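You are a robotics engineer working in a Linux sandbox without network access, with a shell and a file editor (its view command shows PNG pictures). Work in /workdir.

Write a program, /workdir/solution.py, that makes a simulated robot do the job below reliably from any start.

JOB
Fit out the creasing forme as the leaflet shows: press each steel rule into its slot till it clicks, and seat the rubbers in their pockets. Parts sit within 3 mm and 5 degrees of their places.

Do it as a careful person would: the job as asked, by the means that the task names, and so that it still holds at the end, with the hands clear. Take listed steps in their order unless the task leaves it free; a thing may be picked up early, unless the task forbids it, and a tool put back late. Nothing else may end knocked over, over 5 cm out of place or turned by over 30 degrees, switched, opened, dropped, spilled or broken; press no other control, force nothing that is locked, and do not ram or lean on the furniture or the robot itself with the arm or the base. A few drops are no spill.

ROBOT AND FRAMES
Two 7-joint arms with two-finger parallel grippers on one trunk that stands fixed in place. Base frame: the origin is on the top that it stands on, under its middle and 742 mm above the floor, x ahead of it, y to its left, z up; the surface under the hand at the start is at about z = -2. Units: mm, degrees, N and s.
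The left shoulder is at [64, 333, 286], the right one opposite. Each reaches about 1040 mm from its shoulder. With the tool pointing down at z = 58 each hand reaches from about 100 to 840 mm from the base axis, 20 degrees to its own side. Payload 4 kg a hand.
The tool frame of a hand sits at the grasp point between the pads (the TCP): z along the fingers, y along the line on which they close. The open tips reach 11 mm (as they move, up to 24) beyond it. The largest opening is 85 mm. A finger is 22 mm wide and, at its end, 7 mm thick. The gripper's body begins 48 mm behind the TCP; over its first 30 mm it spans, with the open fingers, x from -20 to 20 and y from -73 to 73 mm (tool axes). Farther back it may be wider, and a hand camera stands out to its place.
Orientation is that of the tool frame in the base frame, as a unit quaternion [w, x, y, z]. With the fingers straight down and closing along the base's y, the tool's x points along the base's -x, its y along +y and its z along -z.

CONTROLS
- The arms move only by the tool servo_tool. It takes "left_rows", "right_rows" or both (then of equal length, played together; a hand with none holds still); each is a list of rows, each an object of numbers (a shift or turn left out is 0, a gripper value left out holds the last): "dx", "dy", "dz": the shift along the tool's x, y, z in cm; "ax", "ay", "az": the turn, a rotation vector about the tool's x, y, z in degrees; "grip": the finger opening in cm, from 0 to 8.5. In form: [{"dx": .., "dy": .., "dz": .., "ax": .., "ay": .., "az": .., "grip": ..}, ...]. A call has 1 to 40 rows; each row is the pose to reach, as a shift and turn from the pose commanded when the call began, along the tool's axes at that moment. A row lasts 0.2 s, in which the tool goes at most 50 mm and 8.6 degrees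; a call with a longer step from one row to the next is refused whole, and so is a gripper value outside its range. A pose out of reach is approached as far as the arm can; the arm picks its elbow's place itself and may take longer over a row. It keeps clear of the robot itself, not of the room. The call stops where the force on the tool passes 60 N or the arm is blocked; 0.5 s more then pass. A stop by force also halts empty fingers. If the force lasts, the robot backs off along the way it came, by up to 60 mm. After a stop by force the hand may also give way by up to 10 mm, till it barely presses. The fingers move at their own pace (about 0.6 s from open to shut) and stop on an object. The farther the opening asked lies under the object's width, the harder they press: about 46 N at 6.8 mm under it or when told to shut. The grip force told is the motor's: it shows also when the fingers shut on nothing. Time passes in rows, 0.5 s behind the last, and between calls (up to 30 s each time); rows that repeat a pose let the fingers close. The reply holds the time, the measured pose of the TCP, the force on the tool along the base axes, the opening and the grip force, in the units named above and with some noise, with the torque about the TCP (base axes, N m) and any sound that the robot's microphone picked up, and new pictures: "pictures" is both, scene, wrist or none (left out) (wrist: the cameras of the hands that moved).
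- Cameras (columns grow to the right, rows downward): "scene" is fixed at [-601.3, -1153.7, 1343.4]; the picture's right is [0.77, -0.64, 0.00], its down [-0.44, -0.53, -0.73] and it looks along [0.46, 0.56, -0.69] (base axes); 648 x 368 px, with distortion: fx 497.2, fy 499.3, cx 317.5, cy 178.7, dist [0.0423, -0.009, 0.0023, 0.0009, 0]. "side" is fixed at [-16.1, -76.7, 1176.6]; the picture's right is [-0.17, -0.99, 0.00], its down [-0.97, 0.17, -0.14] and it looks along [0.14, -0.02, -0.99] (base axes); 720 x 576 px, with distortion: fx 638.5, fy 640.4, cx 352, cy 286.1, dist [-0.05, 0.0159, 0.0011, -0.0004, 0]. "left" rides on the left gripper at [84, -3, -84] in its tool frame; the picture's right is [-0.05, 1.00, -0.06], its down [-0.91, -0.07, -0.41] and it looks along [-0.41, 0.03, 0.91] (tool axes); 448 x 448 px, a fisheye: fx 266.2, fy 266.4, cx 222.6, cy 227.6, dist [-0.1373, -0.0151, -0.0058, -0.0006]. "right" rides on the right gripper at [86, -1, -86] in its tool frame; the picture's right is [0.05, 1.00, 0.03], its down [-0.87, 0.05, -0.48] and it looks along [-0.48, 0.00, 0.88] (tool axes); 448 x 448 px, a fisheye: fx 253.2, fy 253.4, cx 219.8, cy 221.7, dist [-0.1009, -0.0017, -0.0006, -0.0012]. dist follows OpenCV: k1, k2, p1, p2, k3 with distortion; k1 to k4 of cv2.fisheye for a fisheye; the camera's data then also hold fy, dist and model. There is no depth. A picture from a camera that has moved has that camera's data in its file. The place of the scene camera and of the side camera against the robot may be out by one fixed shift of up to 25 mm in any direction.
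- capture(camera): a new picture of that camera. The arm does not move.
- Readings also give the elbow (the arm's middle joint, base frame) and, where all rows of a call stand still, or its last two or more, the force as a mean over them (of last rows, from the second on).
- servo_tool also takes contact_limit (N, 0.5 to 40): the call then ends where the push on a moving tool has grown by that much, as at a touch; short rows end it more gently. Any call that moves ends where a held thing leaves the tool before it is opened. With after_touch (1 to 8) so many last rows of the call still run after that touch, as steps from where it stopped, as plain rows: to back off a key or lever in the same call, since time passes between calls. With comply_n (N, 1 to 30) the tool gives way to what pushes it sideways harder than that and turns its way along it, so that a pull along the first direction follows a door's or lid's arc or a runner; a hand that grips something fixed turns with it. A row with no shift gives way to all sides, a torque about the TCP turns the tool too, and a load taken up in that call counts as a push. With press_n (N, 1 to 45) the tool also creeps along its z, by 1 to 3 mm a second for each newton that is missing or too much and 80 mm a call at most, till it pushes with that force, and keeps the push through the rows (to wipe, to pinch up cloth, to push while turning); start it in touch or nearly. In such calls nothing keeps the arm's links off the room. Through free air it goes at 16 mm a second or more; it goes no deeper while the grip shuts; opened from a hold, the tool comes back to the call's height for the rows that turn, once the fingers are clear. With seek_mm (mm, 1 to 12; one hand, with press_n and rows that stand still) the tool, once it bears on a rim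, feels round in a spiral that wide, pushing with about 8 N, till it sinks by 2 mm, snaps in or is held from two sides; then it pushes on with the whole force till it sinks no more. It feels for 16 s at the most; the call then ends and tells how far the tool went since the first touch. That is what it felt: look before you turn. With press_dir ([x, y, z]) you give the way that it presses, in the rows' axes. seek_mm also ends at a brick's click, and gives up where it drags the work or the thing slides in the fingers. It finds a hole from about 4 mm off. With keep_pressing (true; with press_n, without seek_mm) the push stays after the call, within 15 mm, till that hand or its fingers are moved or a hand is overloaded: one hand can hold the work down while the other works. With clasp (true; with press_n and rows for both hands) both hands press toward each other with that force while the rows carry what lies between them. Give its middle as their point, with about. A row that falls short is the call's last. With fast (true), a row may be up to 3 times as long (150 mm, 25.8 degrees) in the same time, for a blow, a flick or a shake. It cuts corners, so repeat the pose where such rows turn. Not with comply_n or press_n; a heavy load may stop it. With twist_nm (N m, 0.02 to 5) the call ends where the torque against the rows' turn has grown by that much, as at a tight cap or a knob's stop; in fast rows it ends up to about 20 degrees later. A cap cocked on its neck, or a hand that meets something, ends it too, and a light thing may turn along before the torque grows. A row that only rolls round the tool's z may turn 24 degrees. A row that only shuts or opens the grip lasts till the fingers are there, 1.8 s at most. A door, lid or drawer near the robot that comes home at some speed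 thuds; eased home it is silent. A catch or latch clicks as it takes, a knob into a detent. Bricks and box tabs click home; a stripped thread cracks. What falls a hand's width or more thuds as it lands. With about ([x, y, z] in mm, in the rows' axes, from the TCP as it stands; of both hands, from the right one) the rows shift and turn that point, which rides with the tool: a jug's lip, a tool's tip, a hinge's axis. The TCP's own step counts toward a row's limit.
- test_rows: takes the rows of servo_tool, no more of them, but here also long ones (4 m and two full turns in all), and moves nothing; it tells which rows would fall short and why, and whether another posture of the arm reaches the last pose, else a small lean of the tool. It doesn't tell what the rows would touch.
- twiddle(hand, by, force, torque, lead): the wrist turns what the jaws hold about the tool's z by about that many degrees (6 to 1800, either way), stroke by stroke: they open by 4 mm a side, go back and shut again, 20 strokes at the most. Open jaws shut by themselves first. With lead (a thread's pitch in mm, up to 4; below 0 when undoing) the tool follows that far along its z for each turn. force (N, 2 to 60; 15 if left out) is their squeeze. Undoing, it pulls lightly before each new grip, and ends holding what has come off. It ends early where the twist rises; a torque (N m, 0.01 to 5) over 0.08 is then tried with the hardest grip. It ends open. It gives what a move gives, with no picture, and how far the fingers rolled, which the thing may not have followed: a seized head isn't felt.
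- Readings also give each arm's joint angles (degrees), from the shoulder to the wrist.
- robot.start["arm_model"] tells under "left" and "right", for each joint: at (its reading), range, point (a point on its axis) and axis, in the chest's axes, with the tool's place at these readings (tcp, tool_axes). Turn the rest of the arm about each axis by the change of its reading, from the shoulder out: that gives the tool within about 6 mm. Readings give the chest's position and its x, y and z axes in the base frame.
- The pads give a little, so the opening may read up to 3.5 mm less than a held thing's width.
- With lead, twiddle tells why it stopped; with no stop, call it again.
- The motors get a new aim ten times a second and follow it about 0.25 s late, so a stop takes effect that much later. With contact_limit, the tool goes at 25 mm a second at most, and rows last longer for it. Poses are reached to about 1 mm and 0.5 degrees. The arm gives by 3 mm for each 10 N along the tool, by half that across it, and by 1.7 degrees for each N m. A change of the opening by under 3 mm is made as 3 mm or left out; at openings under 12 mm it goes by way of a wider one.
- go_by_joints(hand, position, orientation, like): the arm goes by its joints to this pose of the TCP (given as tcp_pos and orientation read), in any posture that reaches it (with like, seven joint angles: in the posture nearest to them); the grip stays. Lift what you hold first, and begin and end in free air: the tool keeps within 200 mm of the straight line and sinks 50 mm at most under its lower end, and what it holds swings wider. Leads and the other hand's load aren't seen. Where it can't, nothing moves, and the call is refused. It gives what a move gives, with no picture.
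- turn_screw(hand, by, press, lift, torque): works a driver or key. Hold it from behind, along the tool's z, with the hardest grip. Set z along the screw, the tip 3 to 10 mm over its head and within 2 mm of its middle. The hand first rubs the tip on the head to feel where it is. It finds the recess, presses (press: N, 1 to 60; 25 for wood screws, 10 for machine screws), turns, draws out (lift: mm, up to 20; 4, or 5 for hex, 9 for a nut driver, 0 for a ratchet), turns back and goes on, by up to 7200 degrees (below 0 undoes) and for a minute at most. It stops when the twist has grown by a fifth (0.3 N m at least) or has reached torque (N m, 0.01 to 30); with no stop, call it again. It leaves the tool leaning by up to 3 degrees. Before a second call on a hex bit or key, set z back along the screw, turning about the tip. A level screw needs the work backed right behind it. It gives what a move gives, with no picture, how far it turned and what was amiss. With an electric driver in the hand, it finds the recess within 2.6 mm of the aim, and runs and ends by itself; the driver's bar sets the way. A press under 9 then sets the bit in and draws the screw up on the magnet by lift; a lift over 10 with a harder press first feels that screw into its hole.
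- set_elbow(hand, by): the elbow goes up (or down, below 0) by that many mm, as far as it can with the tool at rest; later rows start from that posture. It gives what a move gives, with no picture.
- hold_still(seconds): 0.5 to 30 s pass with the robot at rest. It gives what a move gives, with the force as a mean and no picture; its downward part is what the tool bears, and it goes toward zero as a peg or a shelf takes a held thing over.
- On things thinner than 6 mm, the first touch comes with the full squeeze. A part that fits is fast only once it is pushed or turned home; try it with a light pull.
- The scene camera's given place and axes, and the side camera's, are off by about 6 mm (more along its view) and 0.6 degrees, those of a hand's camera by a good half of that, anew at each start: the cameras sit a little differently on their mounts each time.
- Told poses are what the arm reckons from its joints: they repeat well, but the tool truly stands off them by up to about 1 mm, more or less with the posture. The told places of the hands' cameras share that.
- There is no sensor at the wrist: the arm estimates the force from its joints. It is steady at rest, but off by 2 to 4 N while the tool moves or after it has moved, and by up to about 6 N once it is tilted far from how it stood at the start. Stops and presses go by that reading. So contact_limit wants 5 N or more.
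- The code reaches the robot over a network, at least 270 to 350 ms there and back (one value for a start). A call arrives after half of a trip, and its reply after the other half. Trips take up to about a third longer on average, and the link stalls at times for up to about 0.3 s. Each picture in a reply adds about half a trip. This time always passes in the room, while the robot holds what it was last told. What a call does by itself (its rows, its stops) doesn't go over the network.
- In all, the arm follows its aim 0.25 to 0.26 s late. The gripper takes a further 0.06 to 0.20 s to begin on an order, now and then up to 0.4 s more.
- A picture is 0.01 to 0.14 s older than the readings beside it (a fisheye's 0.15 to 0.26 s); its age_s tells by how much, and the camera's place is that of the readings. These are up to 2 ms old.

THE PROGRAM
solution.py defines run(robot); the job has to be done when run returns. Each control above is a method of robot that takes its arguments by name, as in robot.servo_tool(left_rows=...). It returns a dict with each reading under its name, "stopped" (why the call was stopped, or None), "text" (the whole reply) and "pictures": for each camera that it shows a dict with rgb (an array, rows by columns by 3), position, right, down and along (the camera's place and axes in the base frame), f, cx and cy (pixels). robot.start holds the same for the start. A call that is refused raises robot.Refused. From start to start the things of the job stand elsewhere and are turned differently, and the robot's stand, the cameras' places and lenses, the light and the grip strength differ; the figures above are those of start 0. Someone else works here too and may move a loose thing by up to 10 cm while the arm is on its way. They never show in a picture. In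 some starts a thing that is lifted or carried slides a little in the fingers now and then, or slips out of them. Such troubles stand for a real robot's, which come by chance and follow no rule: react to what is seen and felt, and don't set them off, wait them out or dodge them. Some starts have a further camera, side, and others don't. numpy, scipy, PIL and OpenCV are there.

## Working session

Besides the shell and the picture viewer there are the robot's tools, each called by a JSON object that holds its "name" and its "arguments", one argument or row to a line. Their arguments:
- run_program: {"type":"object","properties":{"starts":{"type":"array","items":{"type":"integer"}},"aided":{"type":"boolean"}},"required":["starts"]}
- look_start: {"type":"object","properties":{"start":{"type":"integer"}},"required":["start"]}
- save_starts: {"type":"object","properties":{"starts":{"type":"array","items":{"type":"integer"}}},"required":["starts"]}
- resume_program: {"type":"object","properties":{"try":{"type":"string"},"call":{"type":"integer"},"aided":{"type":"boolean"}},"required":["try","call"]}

Start 0 reads:
clock: 0.0
left_tcp_pos: [375.9, -25.8, 344.1]
left_orientation: [0.0, 0.0, 1.0, 0.001]
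left_ft_force: [0.0, 0.0, 0.0]
left_torque: [0.0, 0.0, 0.0]
left_finger_gap: 85.1
left_grip_force: 0.1
left_joint angles: [49.9, 22.6, 2.7, 71.1, -1.0, 86.4, 132.6]
left_elbow: [169.0, 208.9, 674.0]
right_tcp_pos: [499.6, -589.4, 245.2]
right_orientation: [0.001, 0.001, 1.0, -0.002]
right_ft_force: [0.0, 0.0, 0.0]
right_torque: [0.0, 0.0, 0.0]
right_finger_gap: 85.1
right_grip_force: 0.0
right_joint angles: [-12.3, 31.7, 31.0, 78.6, -16.2, 74.0, -136.2]
right_elbow: [277.0, -383.9, 642.0]
chest position: [-0.1, -0.1, 285.6]
chest axes: [[1.0, -0.0005, 0.0], [0.0005, 1.0, 0.0], [0.0, 0.0, 1.0]]
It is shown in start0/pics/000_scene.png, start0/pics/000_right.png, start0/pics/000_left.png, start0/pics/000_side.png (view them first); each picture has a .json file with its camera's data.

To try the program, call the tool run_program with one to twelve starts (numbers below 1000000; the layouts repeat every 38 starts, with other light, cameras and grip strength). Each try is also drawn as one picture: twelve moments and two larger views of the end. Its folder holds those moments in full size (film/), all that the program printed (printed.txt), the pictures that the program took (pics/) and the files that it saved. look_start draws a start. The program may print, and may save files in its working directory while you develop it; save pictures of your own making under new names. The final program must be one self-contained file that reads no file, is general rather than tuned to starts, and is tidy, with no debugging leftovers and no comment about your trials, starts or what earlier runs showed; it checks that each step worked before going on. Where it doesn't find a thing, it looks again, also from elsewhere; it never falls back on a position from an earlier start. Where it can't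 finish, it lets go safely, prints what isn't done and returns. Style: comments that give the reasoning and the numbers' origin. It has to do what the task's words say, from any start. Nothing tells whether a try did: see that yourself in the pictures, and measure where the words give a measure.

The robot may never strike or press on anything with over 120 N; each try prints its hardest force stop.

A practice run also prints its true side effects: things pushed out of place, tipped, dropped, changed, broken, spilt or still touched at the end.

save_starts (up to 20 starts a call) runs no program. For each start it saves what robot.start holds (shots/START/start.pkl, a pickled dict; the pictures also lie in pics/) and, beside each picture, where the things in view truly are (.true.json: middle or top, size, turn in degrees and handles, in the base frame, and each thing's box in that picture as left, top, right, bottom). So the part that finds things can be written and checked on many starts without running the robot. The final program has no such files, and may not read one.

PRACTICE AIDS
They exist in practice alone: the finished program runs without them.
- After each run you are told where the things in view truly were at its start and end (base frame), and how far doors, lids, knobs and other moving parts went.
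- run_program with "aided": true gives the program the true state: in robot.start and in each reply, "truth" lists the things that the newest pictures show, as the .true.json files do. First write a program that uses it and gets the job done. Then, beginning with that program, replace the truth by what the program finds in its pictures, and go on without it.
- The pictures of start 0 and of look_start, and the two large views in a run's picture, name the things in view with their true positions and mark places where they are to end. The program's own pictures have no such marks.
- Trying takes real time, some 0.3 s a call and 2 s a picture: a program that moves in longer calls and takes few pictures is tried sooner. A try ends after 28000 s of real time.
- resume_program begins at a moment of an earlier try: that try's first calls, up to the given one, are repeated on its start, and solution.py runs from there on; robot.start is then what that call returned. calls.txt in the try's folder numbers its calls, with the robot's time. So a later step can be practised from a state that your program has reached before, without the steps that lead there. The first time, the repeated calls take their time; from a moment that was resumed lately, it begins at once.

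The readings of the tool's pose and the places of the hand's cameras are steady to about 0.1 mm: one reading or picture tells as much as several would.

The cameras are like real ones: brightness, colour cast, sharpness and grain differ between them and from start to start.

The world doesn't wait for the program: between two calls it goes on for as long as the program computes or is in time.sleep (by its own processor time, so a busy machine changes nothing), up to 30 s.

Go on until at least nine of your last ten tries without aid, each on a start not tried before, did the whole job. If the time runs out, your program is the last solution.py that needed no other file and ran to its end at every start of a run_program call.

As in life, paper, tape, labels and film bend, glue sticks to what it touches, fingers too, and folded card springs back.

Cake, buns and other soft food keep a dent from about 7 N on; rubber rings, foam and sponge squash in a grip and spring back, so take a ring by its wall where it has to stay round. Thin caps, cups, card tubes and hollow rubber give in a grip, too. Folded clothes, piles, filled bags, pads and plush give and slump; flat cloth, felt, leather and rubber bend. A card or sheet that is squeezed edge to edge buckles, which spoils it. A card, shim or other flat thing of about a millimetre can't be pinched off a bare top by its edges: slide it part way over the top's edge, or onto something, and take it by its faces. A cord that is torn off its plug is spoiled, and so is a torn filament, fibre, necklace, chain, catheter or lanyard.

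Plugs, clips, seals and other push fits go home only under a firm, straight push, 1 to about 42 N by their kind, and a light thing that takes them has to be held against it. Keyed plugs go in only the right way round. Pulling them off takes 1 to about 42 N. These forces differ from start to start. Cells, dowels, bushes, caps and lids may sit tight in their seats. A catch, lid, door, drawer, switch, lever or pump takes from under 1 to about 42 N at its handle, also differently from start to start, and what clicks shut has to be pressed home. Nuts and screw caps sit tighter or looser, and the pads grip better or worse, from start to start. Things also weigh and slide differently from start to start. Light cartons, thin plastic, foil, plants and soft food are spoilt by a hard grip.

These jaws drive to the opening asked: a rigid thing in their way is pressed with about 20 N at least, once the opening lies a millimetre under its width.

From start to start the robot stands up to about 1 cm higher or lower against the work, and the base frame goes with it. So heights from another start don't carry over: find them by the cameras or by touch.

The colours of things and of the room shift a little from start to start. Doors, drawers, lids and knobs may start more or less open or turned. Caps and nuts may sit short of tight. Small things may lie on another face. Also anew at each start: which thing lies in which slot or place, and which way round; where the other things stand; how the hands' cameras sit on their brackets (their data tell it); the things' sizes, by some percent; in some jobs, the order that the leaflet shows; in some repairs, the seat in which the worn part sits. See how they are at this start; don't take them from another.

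```bash
cd /workdir; ls -laR . | head -50; cat start0/pics/*.json; nproc; python3 -c "import cv2,scipy,numpy,sys;print(cv2.__version__,scipy.__version__,numpy.__version__,sys.version)"
```

```text
.:
total 16
drwxr-xr-x  4 agent agent 4096 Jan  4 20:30 .
drwxr-xr-x 22 root  root  4096 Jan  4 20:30 ..
drwxr-xr-x  2 agent agent 4096 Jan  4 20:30 pics
drwxr-xr-x  3 agent agent 4096 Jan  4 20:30 start0

./pics:
total 8
drwxr-xr-x 2 agent agent 4096 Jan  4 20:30 .
drwxr-xr-x 4 agent agent 4096 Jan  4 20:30 ..

./start0:
total 12
drwxr-xr-x 3 agent agent 4096 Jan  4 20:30 .
drwxr-xr-x 4 agent agent 4096 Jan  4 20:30 ..
drwxr-xr-x 2 agent agent 4096 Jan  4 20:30 pics

./start0/pics:
total 1468
drwxr-xr-x 2 agent agent   4096 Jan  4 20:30 .
drwxr-xr-x 3 agent agent   4096 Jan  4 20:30 ..
-rw-r--r-- 1 agent agent    272 Jan  1  1970 000_left.json
-rw-r--r-- 1 agent agent 281234 Jan  1  1970 000_left.png
-rw-r--r-- 1 agent agent    277 Jan  1  1970 000_right.json
-rw-r--r-- 1 agent agent 221676 Jan  1  1970 000_right.png
-rw-r--r-- 1 agent agent    275 Jan  1  1970 000_scene.json
-rw-r--r-- 1 agent agent 345713 Jan  1  1970 000_scene.png
-rw-r--r-- 1 agent agent    272 Jan  1  1970 000_side.json
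-rw-r--r-- 1 agent agent 621475 Jan  1  1970 000_side.png
{"position": [291.6, -28.5, 427.2], "right": [0.0539, 0.9966, 0.0625], "down": [0.9091, -0.0749, 0.4098], "along": [0.4131, 0.0347, -0.91], "f": 266.2, "cx": 222.6, "cy": 227.6, "fy": 266.4, "dist": [-0.1373, -0.0151, -0.0058, -0.0006], "model": "fisheye", "age_s": 0.246}{"position": [412.7, -590.6, 332.2], "right": [-0.0438, 0.9985, -0.0326], "down": [0.8736, 0.0541, 0.4837], "along": [0.4847, -0.0073, -0.8746], "f": 253.2, "cx": 219.8, "cy": 221.7, "fy": 253.4, "dist": [-0.1009, -0.0017, -0.0006, -0.0012], "model": "fisheye", "age_s": 0.206}{"position": [-601.3, -1153.7, 1343.4], "right": [0.7688, -0.6395, 0.0], "down": [-0.4392, -0.528, -0.7269], "along": [0.4649, 0.5588, -0.6868], "f": 497.2, "cx": 317.5, "cy": 178.7, "fy": 499.3, "dist": [0.0423, -0.009, 0.0023, 0.0009, 0], "model": "radial", "age_s": 0.023}{"position": [-16.1, -76.7, 1176.6], "right": [-0.172, -0.9851, 0.0], "down": [-0.9747, 0.1701, -0.145], "along": [0.1428, -0.0249, -0.9894], "f": 638.5, "cx": 352.0, "cy": 286.1, "fy": 640.4, "dist": [-0.05, 0.0159, 0.0011, -0.0004, 0], "model": "radial", "age_s": 0.041}2
4.12.0 1.16.1 2.3.5 3.13.15 (main, Aug  5 2026, 12:25:43) [GCC 15.3.0]
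```

View /workdir/start0/pics/000_scene.png

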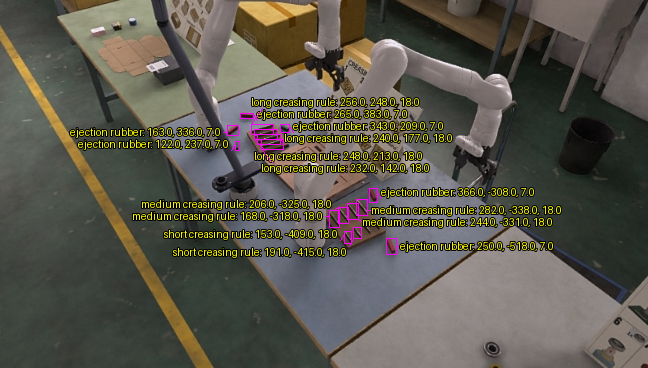

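View /workdir/start0/pics/000_right.png

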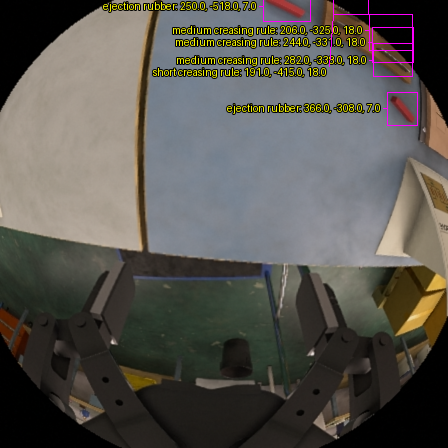

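View /workdir/start0/pics/000_left.png

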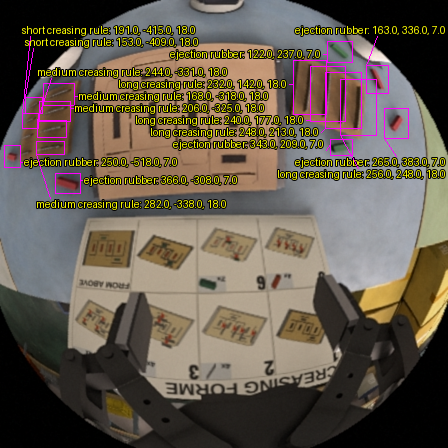

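View /workdir/start0/pics/000_side.png

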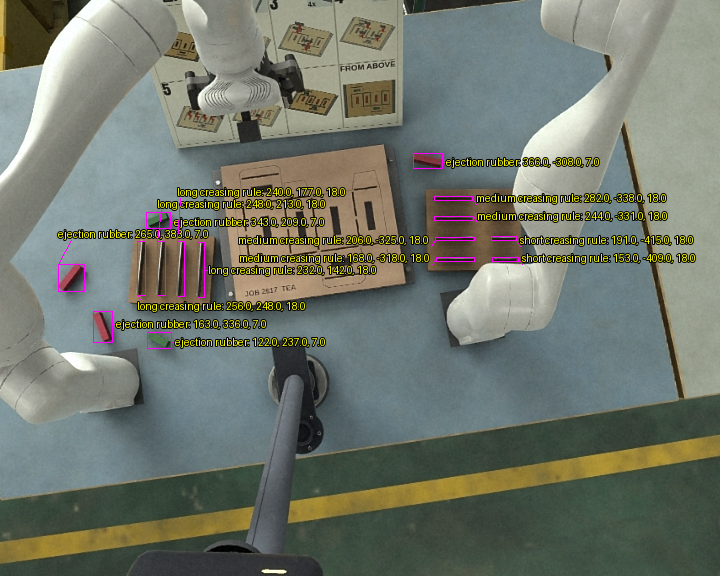

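{"name": "save_starts", "arguments": {
  "starts": [0,1,2,3,4,5,6,7,8,9,10,11,12,13,14,15,16,17,18,19]
}}

```text
shots/0: start.pkl, pics/000_scene.true.json, pics/000_right.true.json, pics/000_left.true.json, pics/000_side.true.json
shots/1: start.pkl, pics/000_scene.true.json, pics/000_right.true.json, pics/000_left.true.json, pics/000_side.true.json
shots/2: start.pkl, pics/000_scene.true.json, pics/000_right.true.json, pics/000_left.true.json, pics/000_side.true.json
shots/3: start.pkl, pics/000_scene.true.json, pics/000_right.true.json, pics/000_left.true.json, pics/000_side.true.json
shots/4: start.pkl, pics/000_scene.true.json, pics/000_right.true.json, pics/000_left.true.json, pics/000_side.true.json
shots/5: start.pkl, pics/000_scene.true.json, pics/000_right.true.json, pics/000_left.true.json, pics/000_side.true.json
shots/6: start.pkl, pics/000_scene.true.json, pics/000_right.true.json, pics/000_left.true.json, pics/000_side.true.json
shots/7: start.pkl, pics/000_scene.true.json, pics/000_right.true.json, pics/000_left.true.json, pics/000_side.true.json
shots/8: start.pkl, pics/000_scene.true.json, pics/000_right.true.json, pics/000_left.true.json, pics/000_side.true.json
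shots/9: start.pkl, pics/000_scene.true.json, pics/000_right.true.json, pics/000_left.true.json, pics/000_side.true.json
shots/10: start.pkl, pics/000_scene.true.json, pics/000_right.true.json, pics/000_left.true.json, pics/000_side.true.json
shots/11: start.pkl, pics/000_scene.true.json, pics/000_right.true.json, pics/000_left.true.json, pics/000_side.true.json
shots/12: start.pkl, pics/000_scene.true.json, pics/000_right.true.json, pics/000_left.true.json, pics/000_side.true.json
shots/13: start.pkl, pics/000_scene.true.json, pics/000_right.true.json, pics/000_left.true.json, pics/000_side.true.json
shots/14: start.pkl, pics/000_scene.true.json, pics/000_right.true.json, pics/000_left.true.json, pics/000_side.true.json
shots/15: start.pkl, pics/000_scene.true.json, pics/000_right.true.json, pics/000_left.true.json, pics/000_side.true.json
shots/16: start.pkl, pics/000_scene.true.json, pics/000_right.true.json, pics/000_left.true.json, pics/000_side.true.json
shots/17: start.pkl, pics/000_scene.true.json, pics/000_right.true.json, pics/000_left.true.json, pics/000_side.true.json
shots/18: start.pkl, pics/000_scene.true.json, pics/000_right.true.json, pics/000_left.true.json, pics/000_side.true.json
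shots/19: start.pkl, pics/000_scene.true.json, pics/000_right.true.json, pics/000_left.true.json, pics/000_side.true.json
```

```bash
cd /workdir; ls -R shots | head -40; cat shots/0/pics/*side*.true.json
```

```text
shots:
0
1
10
11
12
13
14
15
16
17
18
19
2
3
4
5
6
7
8
9

shots/0:
pics
start.pkl

shots/0/pics:
000_left.json
000_left.png
000_left.true.json
000_right.json
000_right.png
000_right.true.json
000_scene.json
000_scene.png
000_scene.true.json
000_side.json
000_side.png
000_side.true.json

{"time_s": 0.0, "things": [{"name": "ejection rubber", "centre": [250.0, -518.0, 7.0], "size": [13.0, 53.0, 17.0], "yaw": -25.0, "tilt": 0, "foot_top_z": [-2.0, 15.0]}, {"name": "ejection rubber", "centre": [265.0, 383.0, 7.0], "size": [13.0, 53.0, 17.0], "yaw": -136.0, "tilt": 0, "foot_top_z": [-2.0, 15.0], "box": [58, 264, 84, 291]}, {"name": "ejection rubber", "centre": [163.0, 336.0, 7.0], "size": [13.0, 53.0, 17.0], "yaw": -76.0, "tilt": 0, "foot_top_z": [-2.0, 15.0], "box": [93, 311, 112, 342]}, {"name": "ejection rubber", "centre": [366.0, -308.0, 7.0], "size": [13.0, 53.0, 17.0], "yaw": -23.0, "tilt": 0, "foot_top_z": [-2.0, 15.0], "box": [413, 153, 442, 168]}, {"name": "ejection rubber", "centre": [122.0, 237.0, 7.0], "size": [38.0, 13.0, 17.0], "yaw": 53.0, "tilt": 0, "foot_top_z": [-2.0, 15.0], "box": [147, 332, 171, 348]}, {"name": "ejection rubber", "centre": [343.0, 209.0, 7.0], "size": [38.0, 13.0, 17.0], "yaw": -77.0, "tilt": 0, "foot_top_z": [-2.0, 15.0], "box": [146, 212, 170, 228]}, {"name": "long creasing rule", "centre": [256.0, 248.0, 18.0], "size": [2.0, 98.0, 25.0], "yaw": 78.0, "tilt": 0, "foot_top_z": [6.0, 30.0], "box": [137, 241, 145, 295]}, {"name": "long creasing rule", "centre": [248.0, 213.0, 18.0], "size": [2.0, 98.0, 25.0], "yaw": 78.0, "tilt":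 0, "foot_top_z": [6.0, 30.0], "box": [157, 241, 165, 295]}, {"name": "long creasing rule", "centre": [240.0, 177.0, 18.0], "size": [2.0, 98.0, 25.0], "yaw": 78.0, "tilt": 0, "foot_top_z": [6.0, 30.0], "box": [177, 241, 184, 296]}, {"name": "long creasing rule", "centre": [232.0, 142.0, 18.0], "size": [2.0, 98.0, 25.0], "yaw": 78.0, "tilt": 0, "foot_top_z": [6.0, 30.0], "box": [197, 242, 204, 297]}, {"name": "medium creasing rule", "centre": [168.0, -318.0, 18.0], "size": [68.0, 2.0, 25.0], "yaw": 80.0, "tilt": 0, "foot_top_z": [6.0, 30.0], "box": [436, 257, 474, 261]}, {"name": "medium creasing rule", "centre": [206.0, -325.0, 18.0], "size": [68.0, 2.0, 25.0], "yaw": 80.0, "tilt": 0, "foot_top_z": [6.0, 30.0], "box": [435, 237, 474, 240]}, {"name": "medium creasing rule", "centre": [244.0, -331.0, 18.0], "size": [68.0, 2.0, 25.0], "yaw": 80.0, "tilt": 0, "foot_top_z": [6.0, 30.0], "box": [434, 216, 473, 220]}, {"name": "medium creasing rule", "centre": [282.0, -338.0, 18.0], "size": [68.0, 2.0, 25.0], "yaw": 80.0, "tilt": 0, "foot_top_z": [6.0, 30.0], "box": [434, 196, 472, 200]}, {"name": "short creasing rule", "centre": [153.0, -409.0, 18.0], "size": [43.0, 2.0, 25.0], "yaw": 80.0, "tilt": 0, "foot_top_z": [6.0, 30.0], "box": [492, 257, 518, 261]}, {"name": "short creasing rule", "centre": [191.0, -415.0, 18.0], "size": [43.0, 2.0, 25.0], "yaw": 80.0, "tilt": 0, "foot_top_z": [6.0, 30.0], "box": [491, 236, 516, 240]}]}
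```

```bash
cd /workdir; mkdir -p v; cat > m1.py <<'E'
import pickle,cv2,numpy as np,json
s=pickle.load(open('shots/0/start.pkl','rb'))
for k,v in s.items():
    if k!='pictures': print(k,repr(v)[:1500])
print({k:(v if k!='rgb' else v.shape) for k,v in s['pictures']['left'].items()})
im=s['pictures']['side']['rgb'][0:380,40:560]
cv2.imwrite('v/a.png',cv2.resize(im[...,::-1],None,fx=2.8,fy=2.8,interpolation=cv2.INTER_CUBIC))
im=s['pictures']['left']['rgb']
cv2.imwrite('v/b.png',cv2.resize(im[::-1,::-1,::-1],None,fx=2.8,fy=2.8,interpolation=cv2.INTER_CUBIC))
E
python3 m1.py; python3 -c "
import json
d=json.load(open('shots/0/pics/000_scene.true.json'));print(d.keys(), set(t['name'] for t in d['things']))"
```

```text
stopped None
text 'clock: 0.0\nleft_tcp_pos: [375.9, -25.8, 344.1]\nleft_orientation: [0.0, 0.0, 1.0, 0.001]\nleft_ft_force: [0.0, 0.0, 0.0]\nleft_torque: [0.0, 0.0, 0.0]\nleft_finger_gap: 85.1\nleft_grip_force: 0.1\nleft_joint angles: [49.9, 22.6, 2.7, 71.1, -1.0, 86.4, 132.6]\nleft_elbow: [169.0, 208.9, 674.0]\nright_tcp_pos: [499.6, -589.4, 245.2]\nright_orientation: [0.001, 0.001, 1.0, -0.002]\nright_ft_force: [0.0, 0.0, 0.0]\nright_torque: [0.0, 0.0, 0.0]\nright_finger_gap: 85.1\nright_grip_force: 0.0\nright_joint angles: [-12.3, 31.7, 31.0, 78.6, -16.2, 74.0, -136.2]\nright_elbow: [277.0, -383.9, 642.0]\nchest position: [-0.1, -0.1, 285.6]\nchest axes: [[1.0, -0.0005, 0.0], [0.0005, 1.0, 0.0], [0.0, 0.0, 1.0]]'
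clock 0.0
left_tcp_pos [375.9, -25.8, 344.1]
left_orientation [0.0, 0.0, 1.0, 0.001]
left_ft_force [0.0, 0.0, 0.0]
left_torque [0.0, 0.0, 0.0]
left_finger_gap 85.1
left_grip_force 0.1
left_joint angles [49.9, 22.6, 2.7, 71.1, -1.0, 86.4, 132.6]
left_elbow [169.0, 208.9, 674.0]
right_tcp_pos [499.6, -589.4, 245.2]
right_orientation [0.001, 0.001, 1.0, -0.002]
right_ft_force [0.0, 0.0, 0.0]
right_torque [0.0, 0.0, 0.0]
right_finger_gap 85.1
right_grip_force 0.0
right_joint angles [-12.3, 31.7, 31.0, 78.6, -16.2, 74.0, -136.2]
right_elbow [277.0, -383.9, 642.0]
chest position [-0.1, -0.1, 285.6]
chest axes [[1.0, -0.0005, 0.0], [0.0005, 1.0, 0.0], [0.0, 0.0, 1.0]]
arm_model {'left': {'at': [49.94, 22.62, 2.74, 71.12, -1.05, 86.36, 132.63], 'range': [[-175.0, 175.0], [-126.0, 126.0], [-175.0, 175.0], [2.0, 145.0], [-175.0, 175.0], [-117.0, 117.0], [-175.0, 175.0]], 'point': [[60.0, 330.0, -128.3], [64.1, 333.5, 0.0], [121.1, 275.6, 194.2], [168.4, 209.4, 388.3], [304.7, 52.1, 374.7], [376.2, -25.7, 367.8], [376.0, -25.7, 200.4]], 'axis': [[0.0, 0.0, -1.0], [0.7654, 0.6436, 0.0], [0.2475, -0.2943, 0.9231], [0.7361, 0.6767, 0.0184], [0.6762, -0.7338, -0.0648], [0.7354, 0.6777, 0.0002], [-0.0007, 0.0011, -1.0]], 'slides': [False, False, False, False, False, False, False], 'tcp': [375.8, -25.5, 58.3], 'tool_axes': [[-1.0, -0.0006, 0.0007], [-0.0006, 1.0, 0.0011], [-0.0007, 0.0011, -1.0]]}, 'right': {'at': [-12.25, 31.68, 30.97, 78.56, -16.22, 74.02, -136.21], 'range': [[-175.0, 175.0], [-126.0, 126.0], [-175.0, 175.0], [2.0, 145.0], [-175.0, 175.0], [-117.0, 117.0], [-175.0, 175.0]], 'point': [[60.0, -330.0, -128.3], [58.9, -335.3, 0.0], [165.5, -364.9, 179.1], [277.3, -383.6, 356.4], [425.8, -517.8, 297.8], [499.4, -588.3, 269.0], [499.7, -588.7, 101.5]], 'axis': [[0.0, 0.0, 1.0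], [0.2122, 0.9772, 0.0], [-0.5132, 0.1114, -0.851], [0.6098, 0.745, -0.2702], [-0.6937, 0.6667, 0.2725], [0.6926, 0.7213, -0.0015], [-0.001, 0.003, 1.0]], 'slides': [False, False, False, False, False, False, False], 'tcp': [499.9, -589.1, -40.5], 'tool_axes': [[-1.0, 0.0008, -0.001], [0.0008, 1.0, -0.003], [0.001, -0.003, -1.0]]}}
{'position': array([291.6, -28.5, 427.2]), 'right': array([0.0539, 0.9966, 0.0625]), 'down': array([ 0.9091, -0.0749,  0.4098]), 'along': array([ 0.4131,  0.0347, -0.91  ]), 'f': 266.2, 'cx': 222.6, 'cy': 227.6, 'fy': 266.4, 'dist': array([-0.1373, -0.0151, -0.0058, -0.0006]), 'model': 'fisheye', 'age_s': 0.246, 'rgb': (448, 448, 3)}
dict_keys(['time_s', 'things']) {'ejection rubber', 'long creasing rule', 'medium creasing rule', 'short creasing rule'}
```

View /workdir/v/a.png

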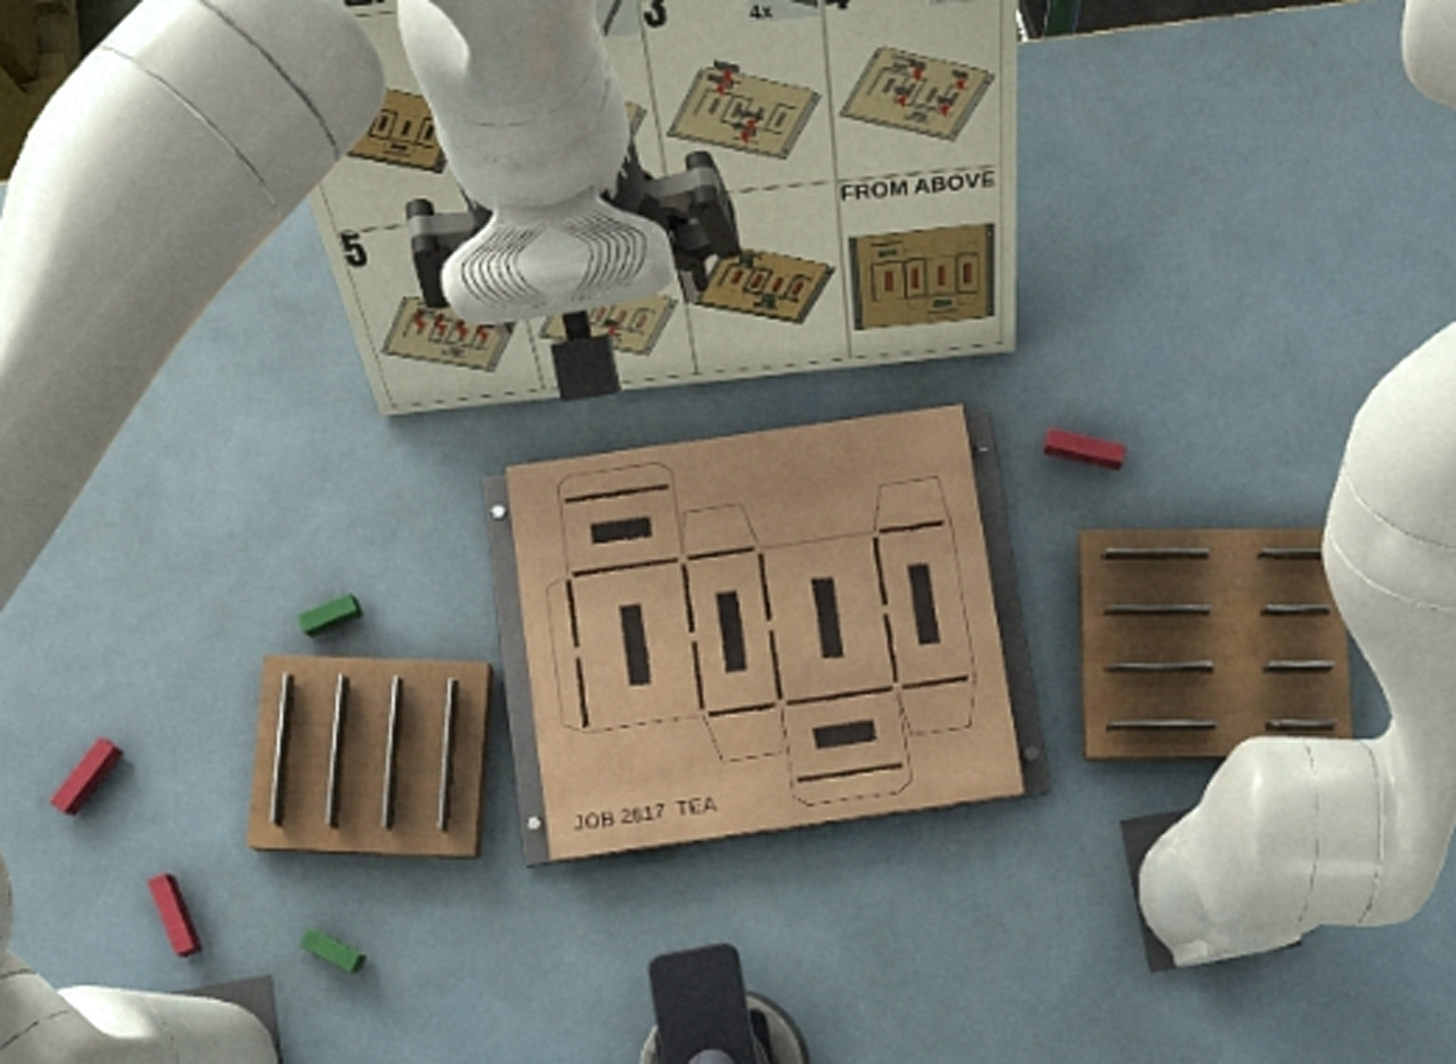

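View /workdir/v/b.png

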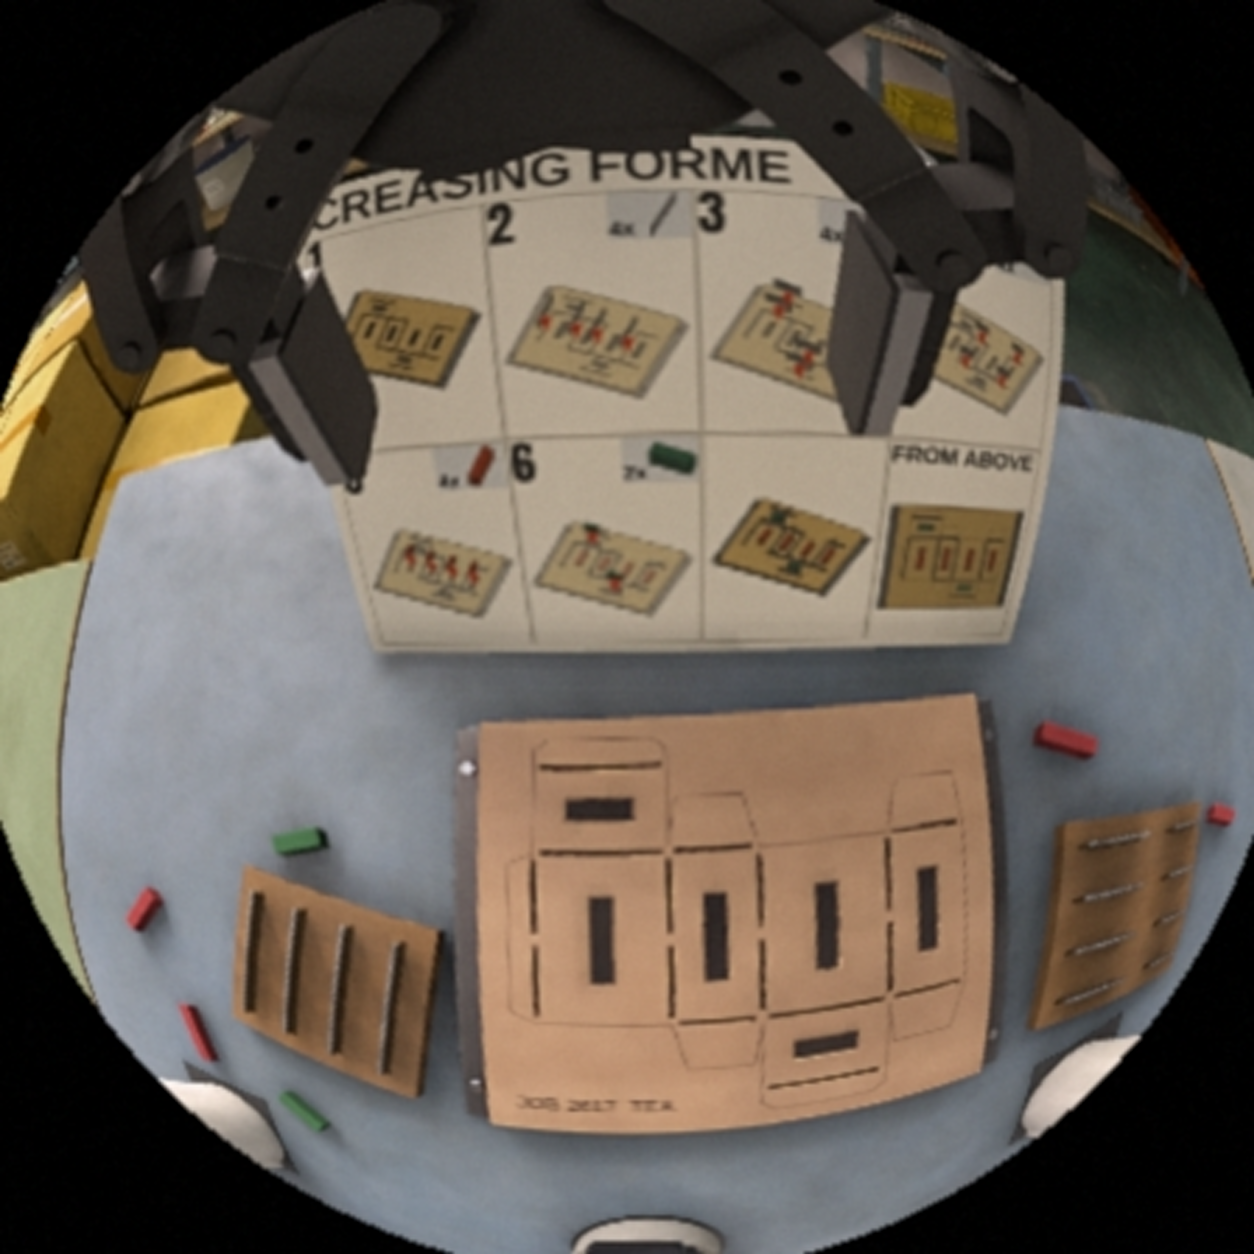

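```bash
cd /workdir; cat > m2.py <<'E'
import pickle,cv2,numpy as np,json,sys
def mont(ims,n):
    h=max(i.shape[0] for i in ims);w=max(i.shape[1] for i in ims)
    r=(len(ims)+n-1)//n
    M=np.zeros((r*h,n*w,3),np.uint8)
    for k,i in enumerate(ims): M[k//n*h:k//n*h+i.shape[0],k%n*w:k%n*w+i.shape[1]]=i
    return M
if __name__=='__main__':
  S=[pickle.load(open(f'shots/{i}/start.pkl','rb')) for i in range(20)]
  for i,s in enumerate(S):
    print(i,s['left_tcp_pos'],s['right_tcp_pos'],s['left_orientation'],s['right_orientation'],{k:v['rgb'].shape[:2] for k,v in s['pictures'].items()}, s['pictures']['side']['position'],s['pictures']['scene']['position'])
  for cam in ['side','left','scene']:
    ims=[]
    for i,s in enumerate(S):
        im=s['pictures'][cam]['rgb'][...,::-1].copy()
        if cam=='left': im=im[::-1,::-1].copy()
        cv2.putText(im,str(i),(5,25),0,0.9,(0,255,255),2)
        ims.append(im)
    cv2.imwrite(f'v/{cam}A.png',mont(ims[1:10],3));cv2.imwrite(f'v/{cam}B.png',mont(ims[10:19],3))
E
python3 m2.py
```

```text
0 [375.9, -25.8, 344.1] [499.6, -589.4, 245.2] [0.0, 0.0, 1.0, 0.001] [0.001, 0.001, 1.0, -0.002] {'scene': (368, 648), 'right': (448, 448), 'left': (448, 448), 'side': (576, 720)} [ -16.1  -76.7 1176.6] [ -601.3 -1153.7  1343.4]
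1 [414.1, 199.4, 335.1] [436.9, -142.1, 256.7] [0.0, 0.0, 1.0, 0.0] [0.0, -0.001, 1.0, 0.0] {'scene': (368, 648), 'right': (448, 448), 'left': (448, 448), 'side': (576, 720)} [ 108.7   44.6 1003.2] [ 63.8 793.7 589.3]
2 [376.3, -9.2, 253.0] [478.5, -405.2, 244.5] [0.0, 0.0, 1.0, 0.0] [0.001, 0.0, 1.0, 0.0] {'scene': (368, 648), 'right': (448, 448), 'left': (448, 448), 'side': (576, 720)} [ 687.9  -48.2 1129.1] [1049.  -536.5  871.8]
3 [438.4, 141.3, 337.5] [478.7, -257.7, 336.3] [0.001, -0.001, 1.0, 0.0] [0.0, 0.0, 1.0, 0.0] {'scene': (368, 648), 'right': (448, 448), 'left': (448, 448), 'side': (576, 720)} [ 115.7   50.3 1071.9] [-168.1 -414.6  808.1]
4 [294.5, 731.6, 306.7] [375.9, -10.7, 311.6] [0.0, 0.0, 1.0, 0.0] [0.0, 0.001, 1.0, 0.0] {'scene': (368, 648), 'right': (448, 448), 'left': (448, 448), 'side': (576, 720)} [-252.4  279.9 1371.5] [-178.1 -235.9  873.8]
5 [448.6, 101.0, 235.2] [447.8, -308.3, 303.1] [0.0, 0.0, 1.0, -0.001] [0.001, 0.0, 1.0, 0.001] {'scene': (368, 648), 'right': (448, 448), 'left': (448, 448), 'side': (576, 720)} [  25.2  -21.7 1041.3] [964.6 227.1 738.1]
6 [541.1, 51.8, 297.3] [493.6, -402.9, 330.1] [0.0, 0.0, 1.0, 0.0] [0.0, -0.001, 1.0, 0.0] {'scene': (368, 648), 'right': (448, 448), 'left': (448, 448), 'side': (576, 720)} [-129.5   39.9 1073.4] [1202.1  -40.9  955.6]
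7 [517.9, 164.8, 233.6] [501.7, -357.5, 261.3] [0.0, -0.001, 1.0, 0.0] [0.0, 0.0, 1.0, 0.0] {'scene': (368, 648), 'right': (448, 448), 'left': (448, 448), 'side': (576, 720)} [ 207.9  182.2 1068.5] [-723.4 -835.8 1318.5]
8 [481.2, 456.0, 304.0] [374.8, -28.9, 323.2] [0.0, 0.0, 1.0, 0.0] [0.0, 0.0, 1.0, 0.001] {'scene': (368, 648), 'right': (448, 448), 'left': (448, 448), 'side': (576, 720)} [-124.9  169.8 1106. ] [ 820.6 -363.2  777.2]
9 [424.4, 175.5, 339.0] [481.2, -252.6, 236.4] [0.0, 0.001, 1.0, 0.0] [-0.001, 0.001, 1.0, 0.001] {'scene': (368, 648), 'right': (448, 448), 'left': (448, 448), 'side': (576, 720)} [ 164.8  -62.  1060.1] [-216.8 -695.7 1121.3]
10 [464.5, 447.9, 314.6] [373.8, 42.3, 335.5] [0.001, -0.001, 1.0, -0.001] [-0.001, 0.0, 1.0, 0.001] {'scene': (368, 648), 'right': (448, 448), 'left': (448, 448), 'side': (576, 720)} [-87.9  54.6 997.1] [ 436.9 -632.4  631.8]
11 [468.9, 274.5, 240.7] [444.7, -115.1, 264.6] [0.001, 0.0, 1.0, 0.0] [0.0, -0.001, 1.0, 0.0] {'scene': (368, 648), 'right': (448, 448), 'left': (448, 448), 'side': (576, 720)} [  55.3  129.6 1032.4] [-280.7 1026.3 1394.3]
12 [497.7, 218.6, 268.4] [492.6, -229.9, 280.6] [0.001, 0.0, 1.0, 0.0] [0.001, 0.0, 1.0, 0.0] {'scene': (368, 648), 'right': (448, 448), 'left': (448, 448), 'side': (576, 720)} [-215.3   31.4 1376.9] [ -32.7 -394.2  926.4]
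13 [536.2, 88.6, 295.0] [367.1, -276.9, 323.0] [0.0, 0.0, 1.0, 0.0] [-0.001, 0.0, 1.0, -0.001] {'scene': (368, 648), 'right': (448, 448), 'left': (448, 448), 'side': (576, 720)} [-36.5 128.  998.1] [ 842.7 -305.1  700.2]
14 [541.8, 45.6, 312.3] [461.1, -381.9, 299.5] [0.001, 0.001, 1.0, 0.0] [0.0, 0.0, 1.0, 0.0] {'scene': (368, 648), 'right': (448, 448), 'left': (448, 448), 'side': (576, 720)} [-141.   445.2  747.6] [818.6 787.6 826.4]
15 [535.2, 94.7, 260.7] [476.8, -260.5, 278.6] [0.0, 0.0, 1.0, 0.0] [0.0, 0.0, 1.0, 0.0] {'scene': (368, 648), 'right': (448, 448), 'left': (448, 448), 'side': (576, 720)} [  16.7  -53.3 1027.7] [ 405.6 1126.8  774.8]
16 [390.5, 378.5, 322.6] [458.7, -32.8, 239.9] [0.001, 0.001, 1.0, 0.002] [0.0, 0.0, 1.0, 0.001] {'scene': (368, 648), 'right': (448, 448), 'left': (448, 448), 'side': (576, 720)} [ -99.2  -27.6 1037.4] [ 889.4 -147.4  792.8]
17 [444.0, 121.0, 252.9] [452.2, -301.1, 339.2] [0.001, -0.001, 1.0, -0.001] [0.0, 0.0, 1.0, 0.001] {'scene': (368, 648), 'right': (448, 448), 'left': (448, 448), 'side': (576, 720)} [ 134.7 -113.9 1059.8] [ -619.9 -1008.6  1162.6]
18 [421.6, 183.8, 317.7] [491.9, -230.6, 316.4] [0.0, 0.0, 1.0, 0.0] [0.0, 0.001, 1.0, -0.001] {'scene': (368, 648), 'right': (448, 448), 'left': (448, 448), 'side': (576, 720)} [ -67.2 -188.2 1108.1] [1185.4  699.6 1445.5]
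19 [423.4, 179.6, 327.3] [491.6, -231.9, 312.9] [0.0, 0.0, 1.0, 0.0] [0.0, 0.001, 1.0, 0.0] {'scene': (368, 648), 'right': (448, 448), 'left': (448, 448), 'side': (576, 720)} [  43.9  -52.1 1060.3] [-881.1 1324.1 1510.7]
```

View /workdir/v/sideA.png

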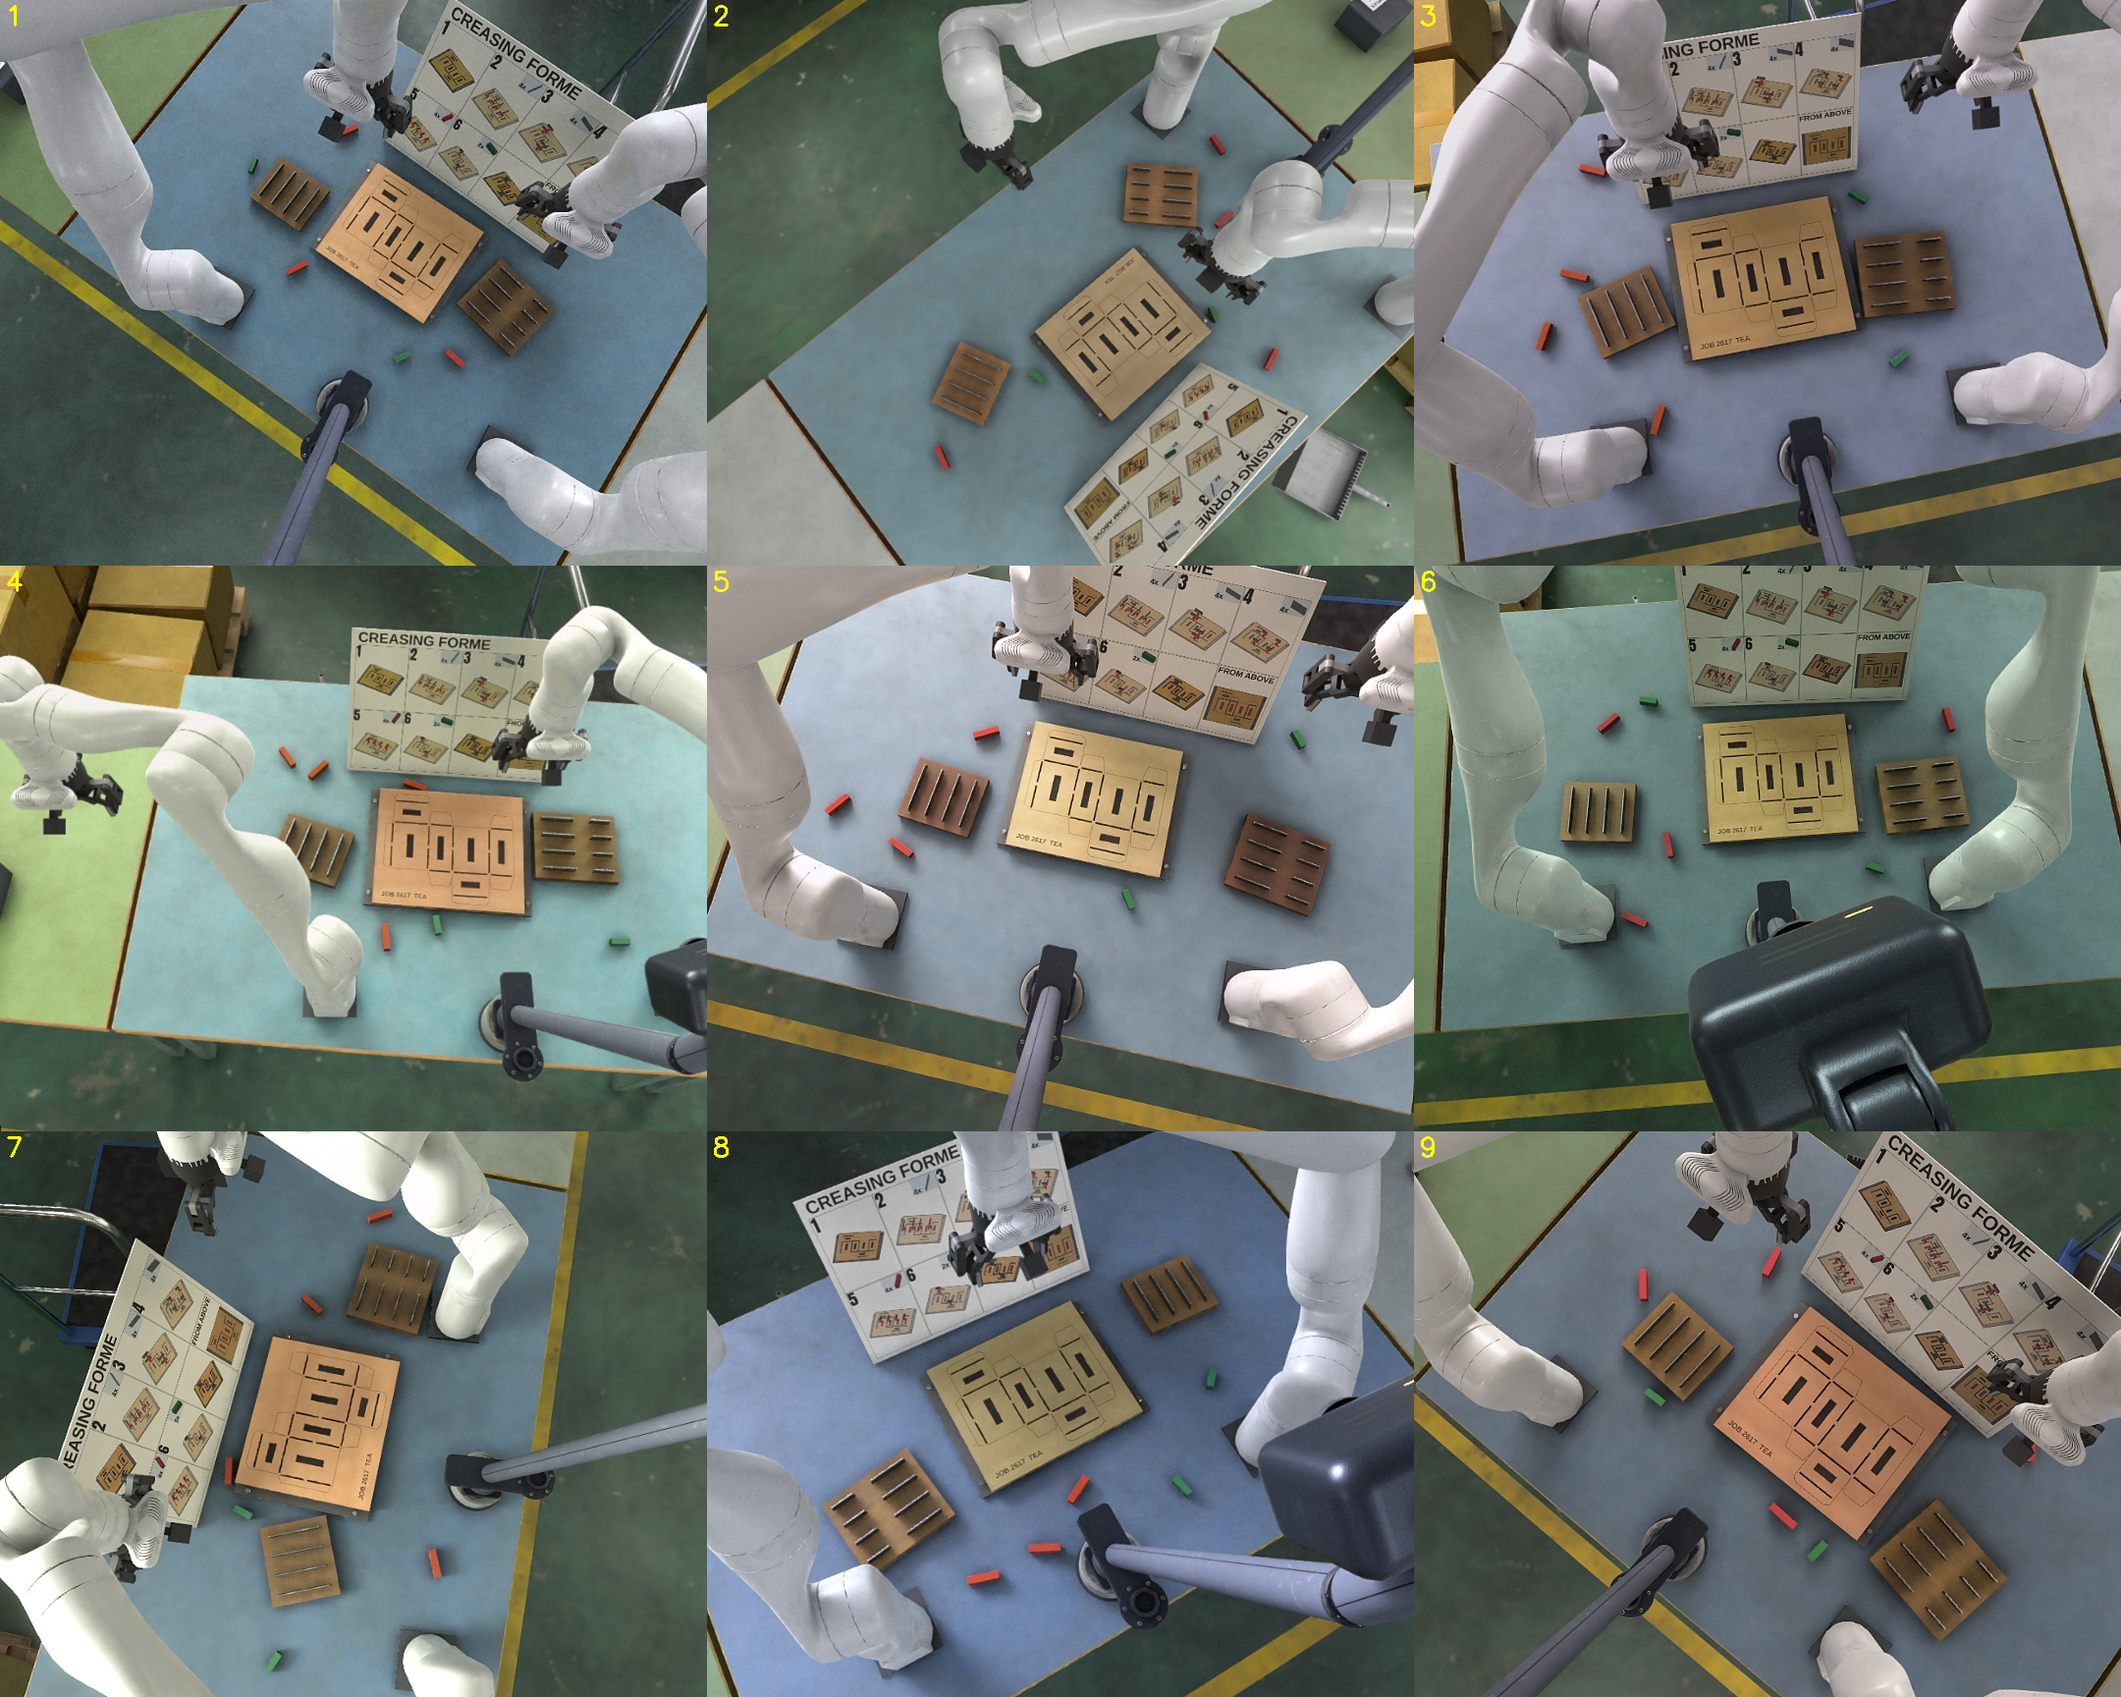

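{"name": "save_starts", "arguments": {
  "starts": [20,21,22,23,24,25,26,27]
}}

```text
shots/20: start.pkl, pics/000_scene.true.json, pics/000_right.true.json, pics/000_left.true.json, pics/000_side.true.json
shots/21: start.pkl, pics/000_scene.true.json, pics/000_right.true.json, pics/000_left.true.json, pics/000_side.true.json
shots/22: start.pkl, pics/000_scene.true.json, pics/000_right.true.json, pics/000_left.true.json, pics/000_side.true.json
shots/23: start.pkl, pics/000_scene.true.json, pics/000_right.true.json, pics/000_left.true.json, pics/000_side.true.json
shots/24: start.pkl, pics/000_scene.true.json, pics/000_right.true.json, pics/000_left.true.json, pics/000_side.true.json
shots/25: start.pkl, pics/000_scene.true.json, pics/000_right.true.json, pics/000_left.true.json, pics/000_side.true.json
shots/26: start.pkl, pics/000_scene.true.json, pics/000_right.true.json, pics/000_left.true.json, pics/000_side.true.json
shots/27: start.pkl, pics/000_scene.true.json, pics/000_right.true.json, pics/000_left.true.json, pics/000_side.true.json
```

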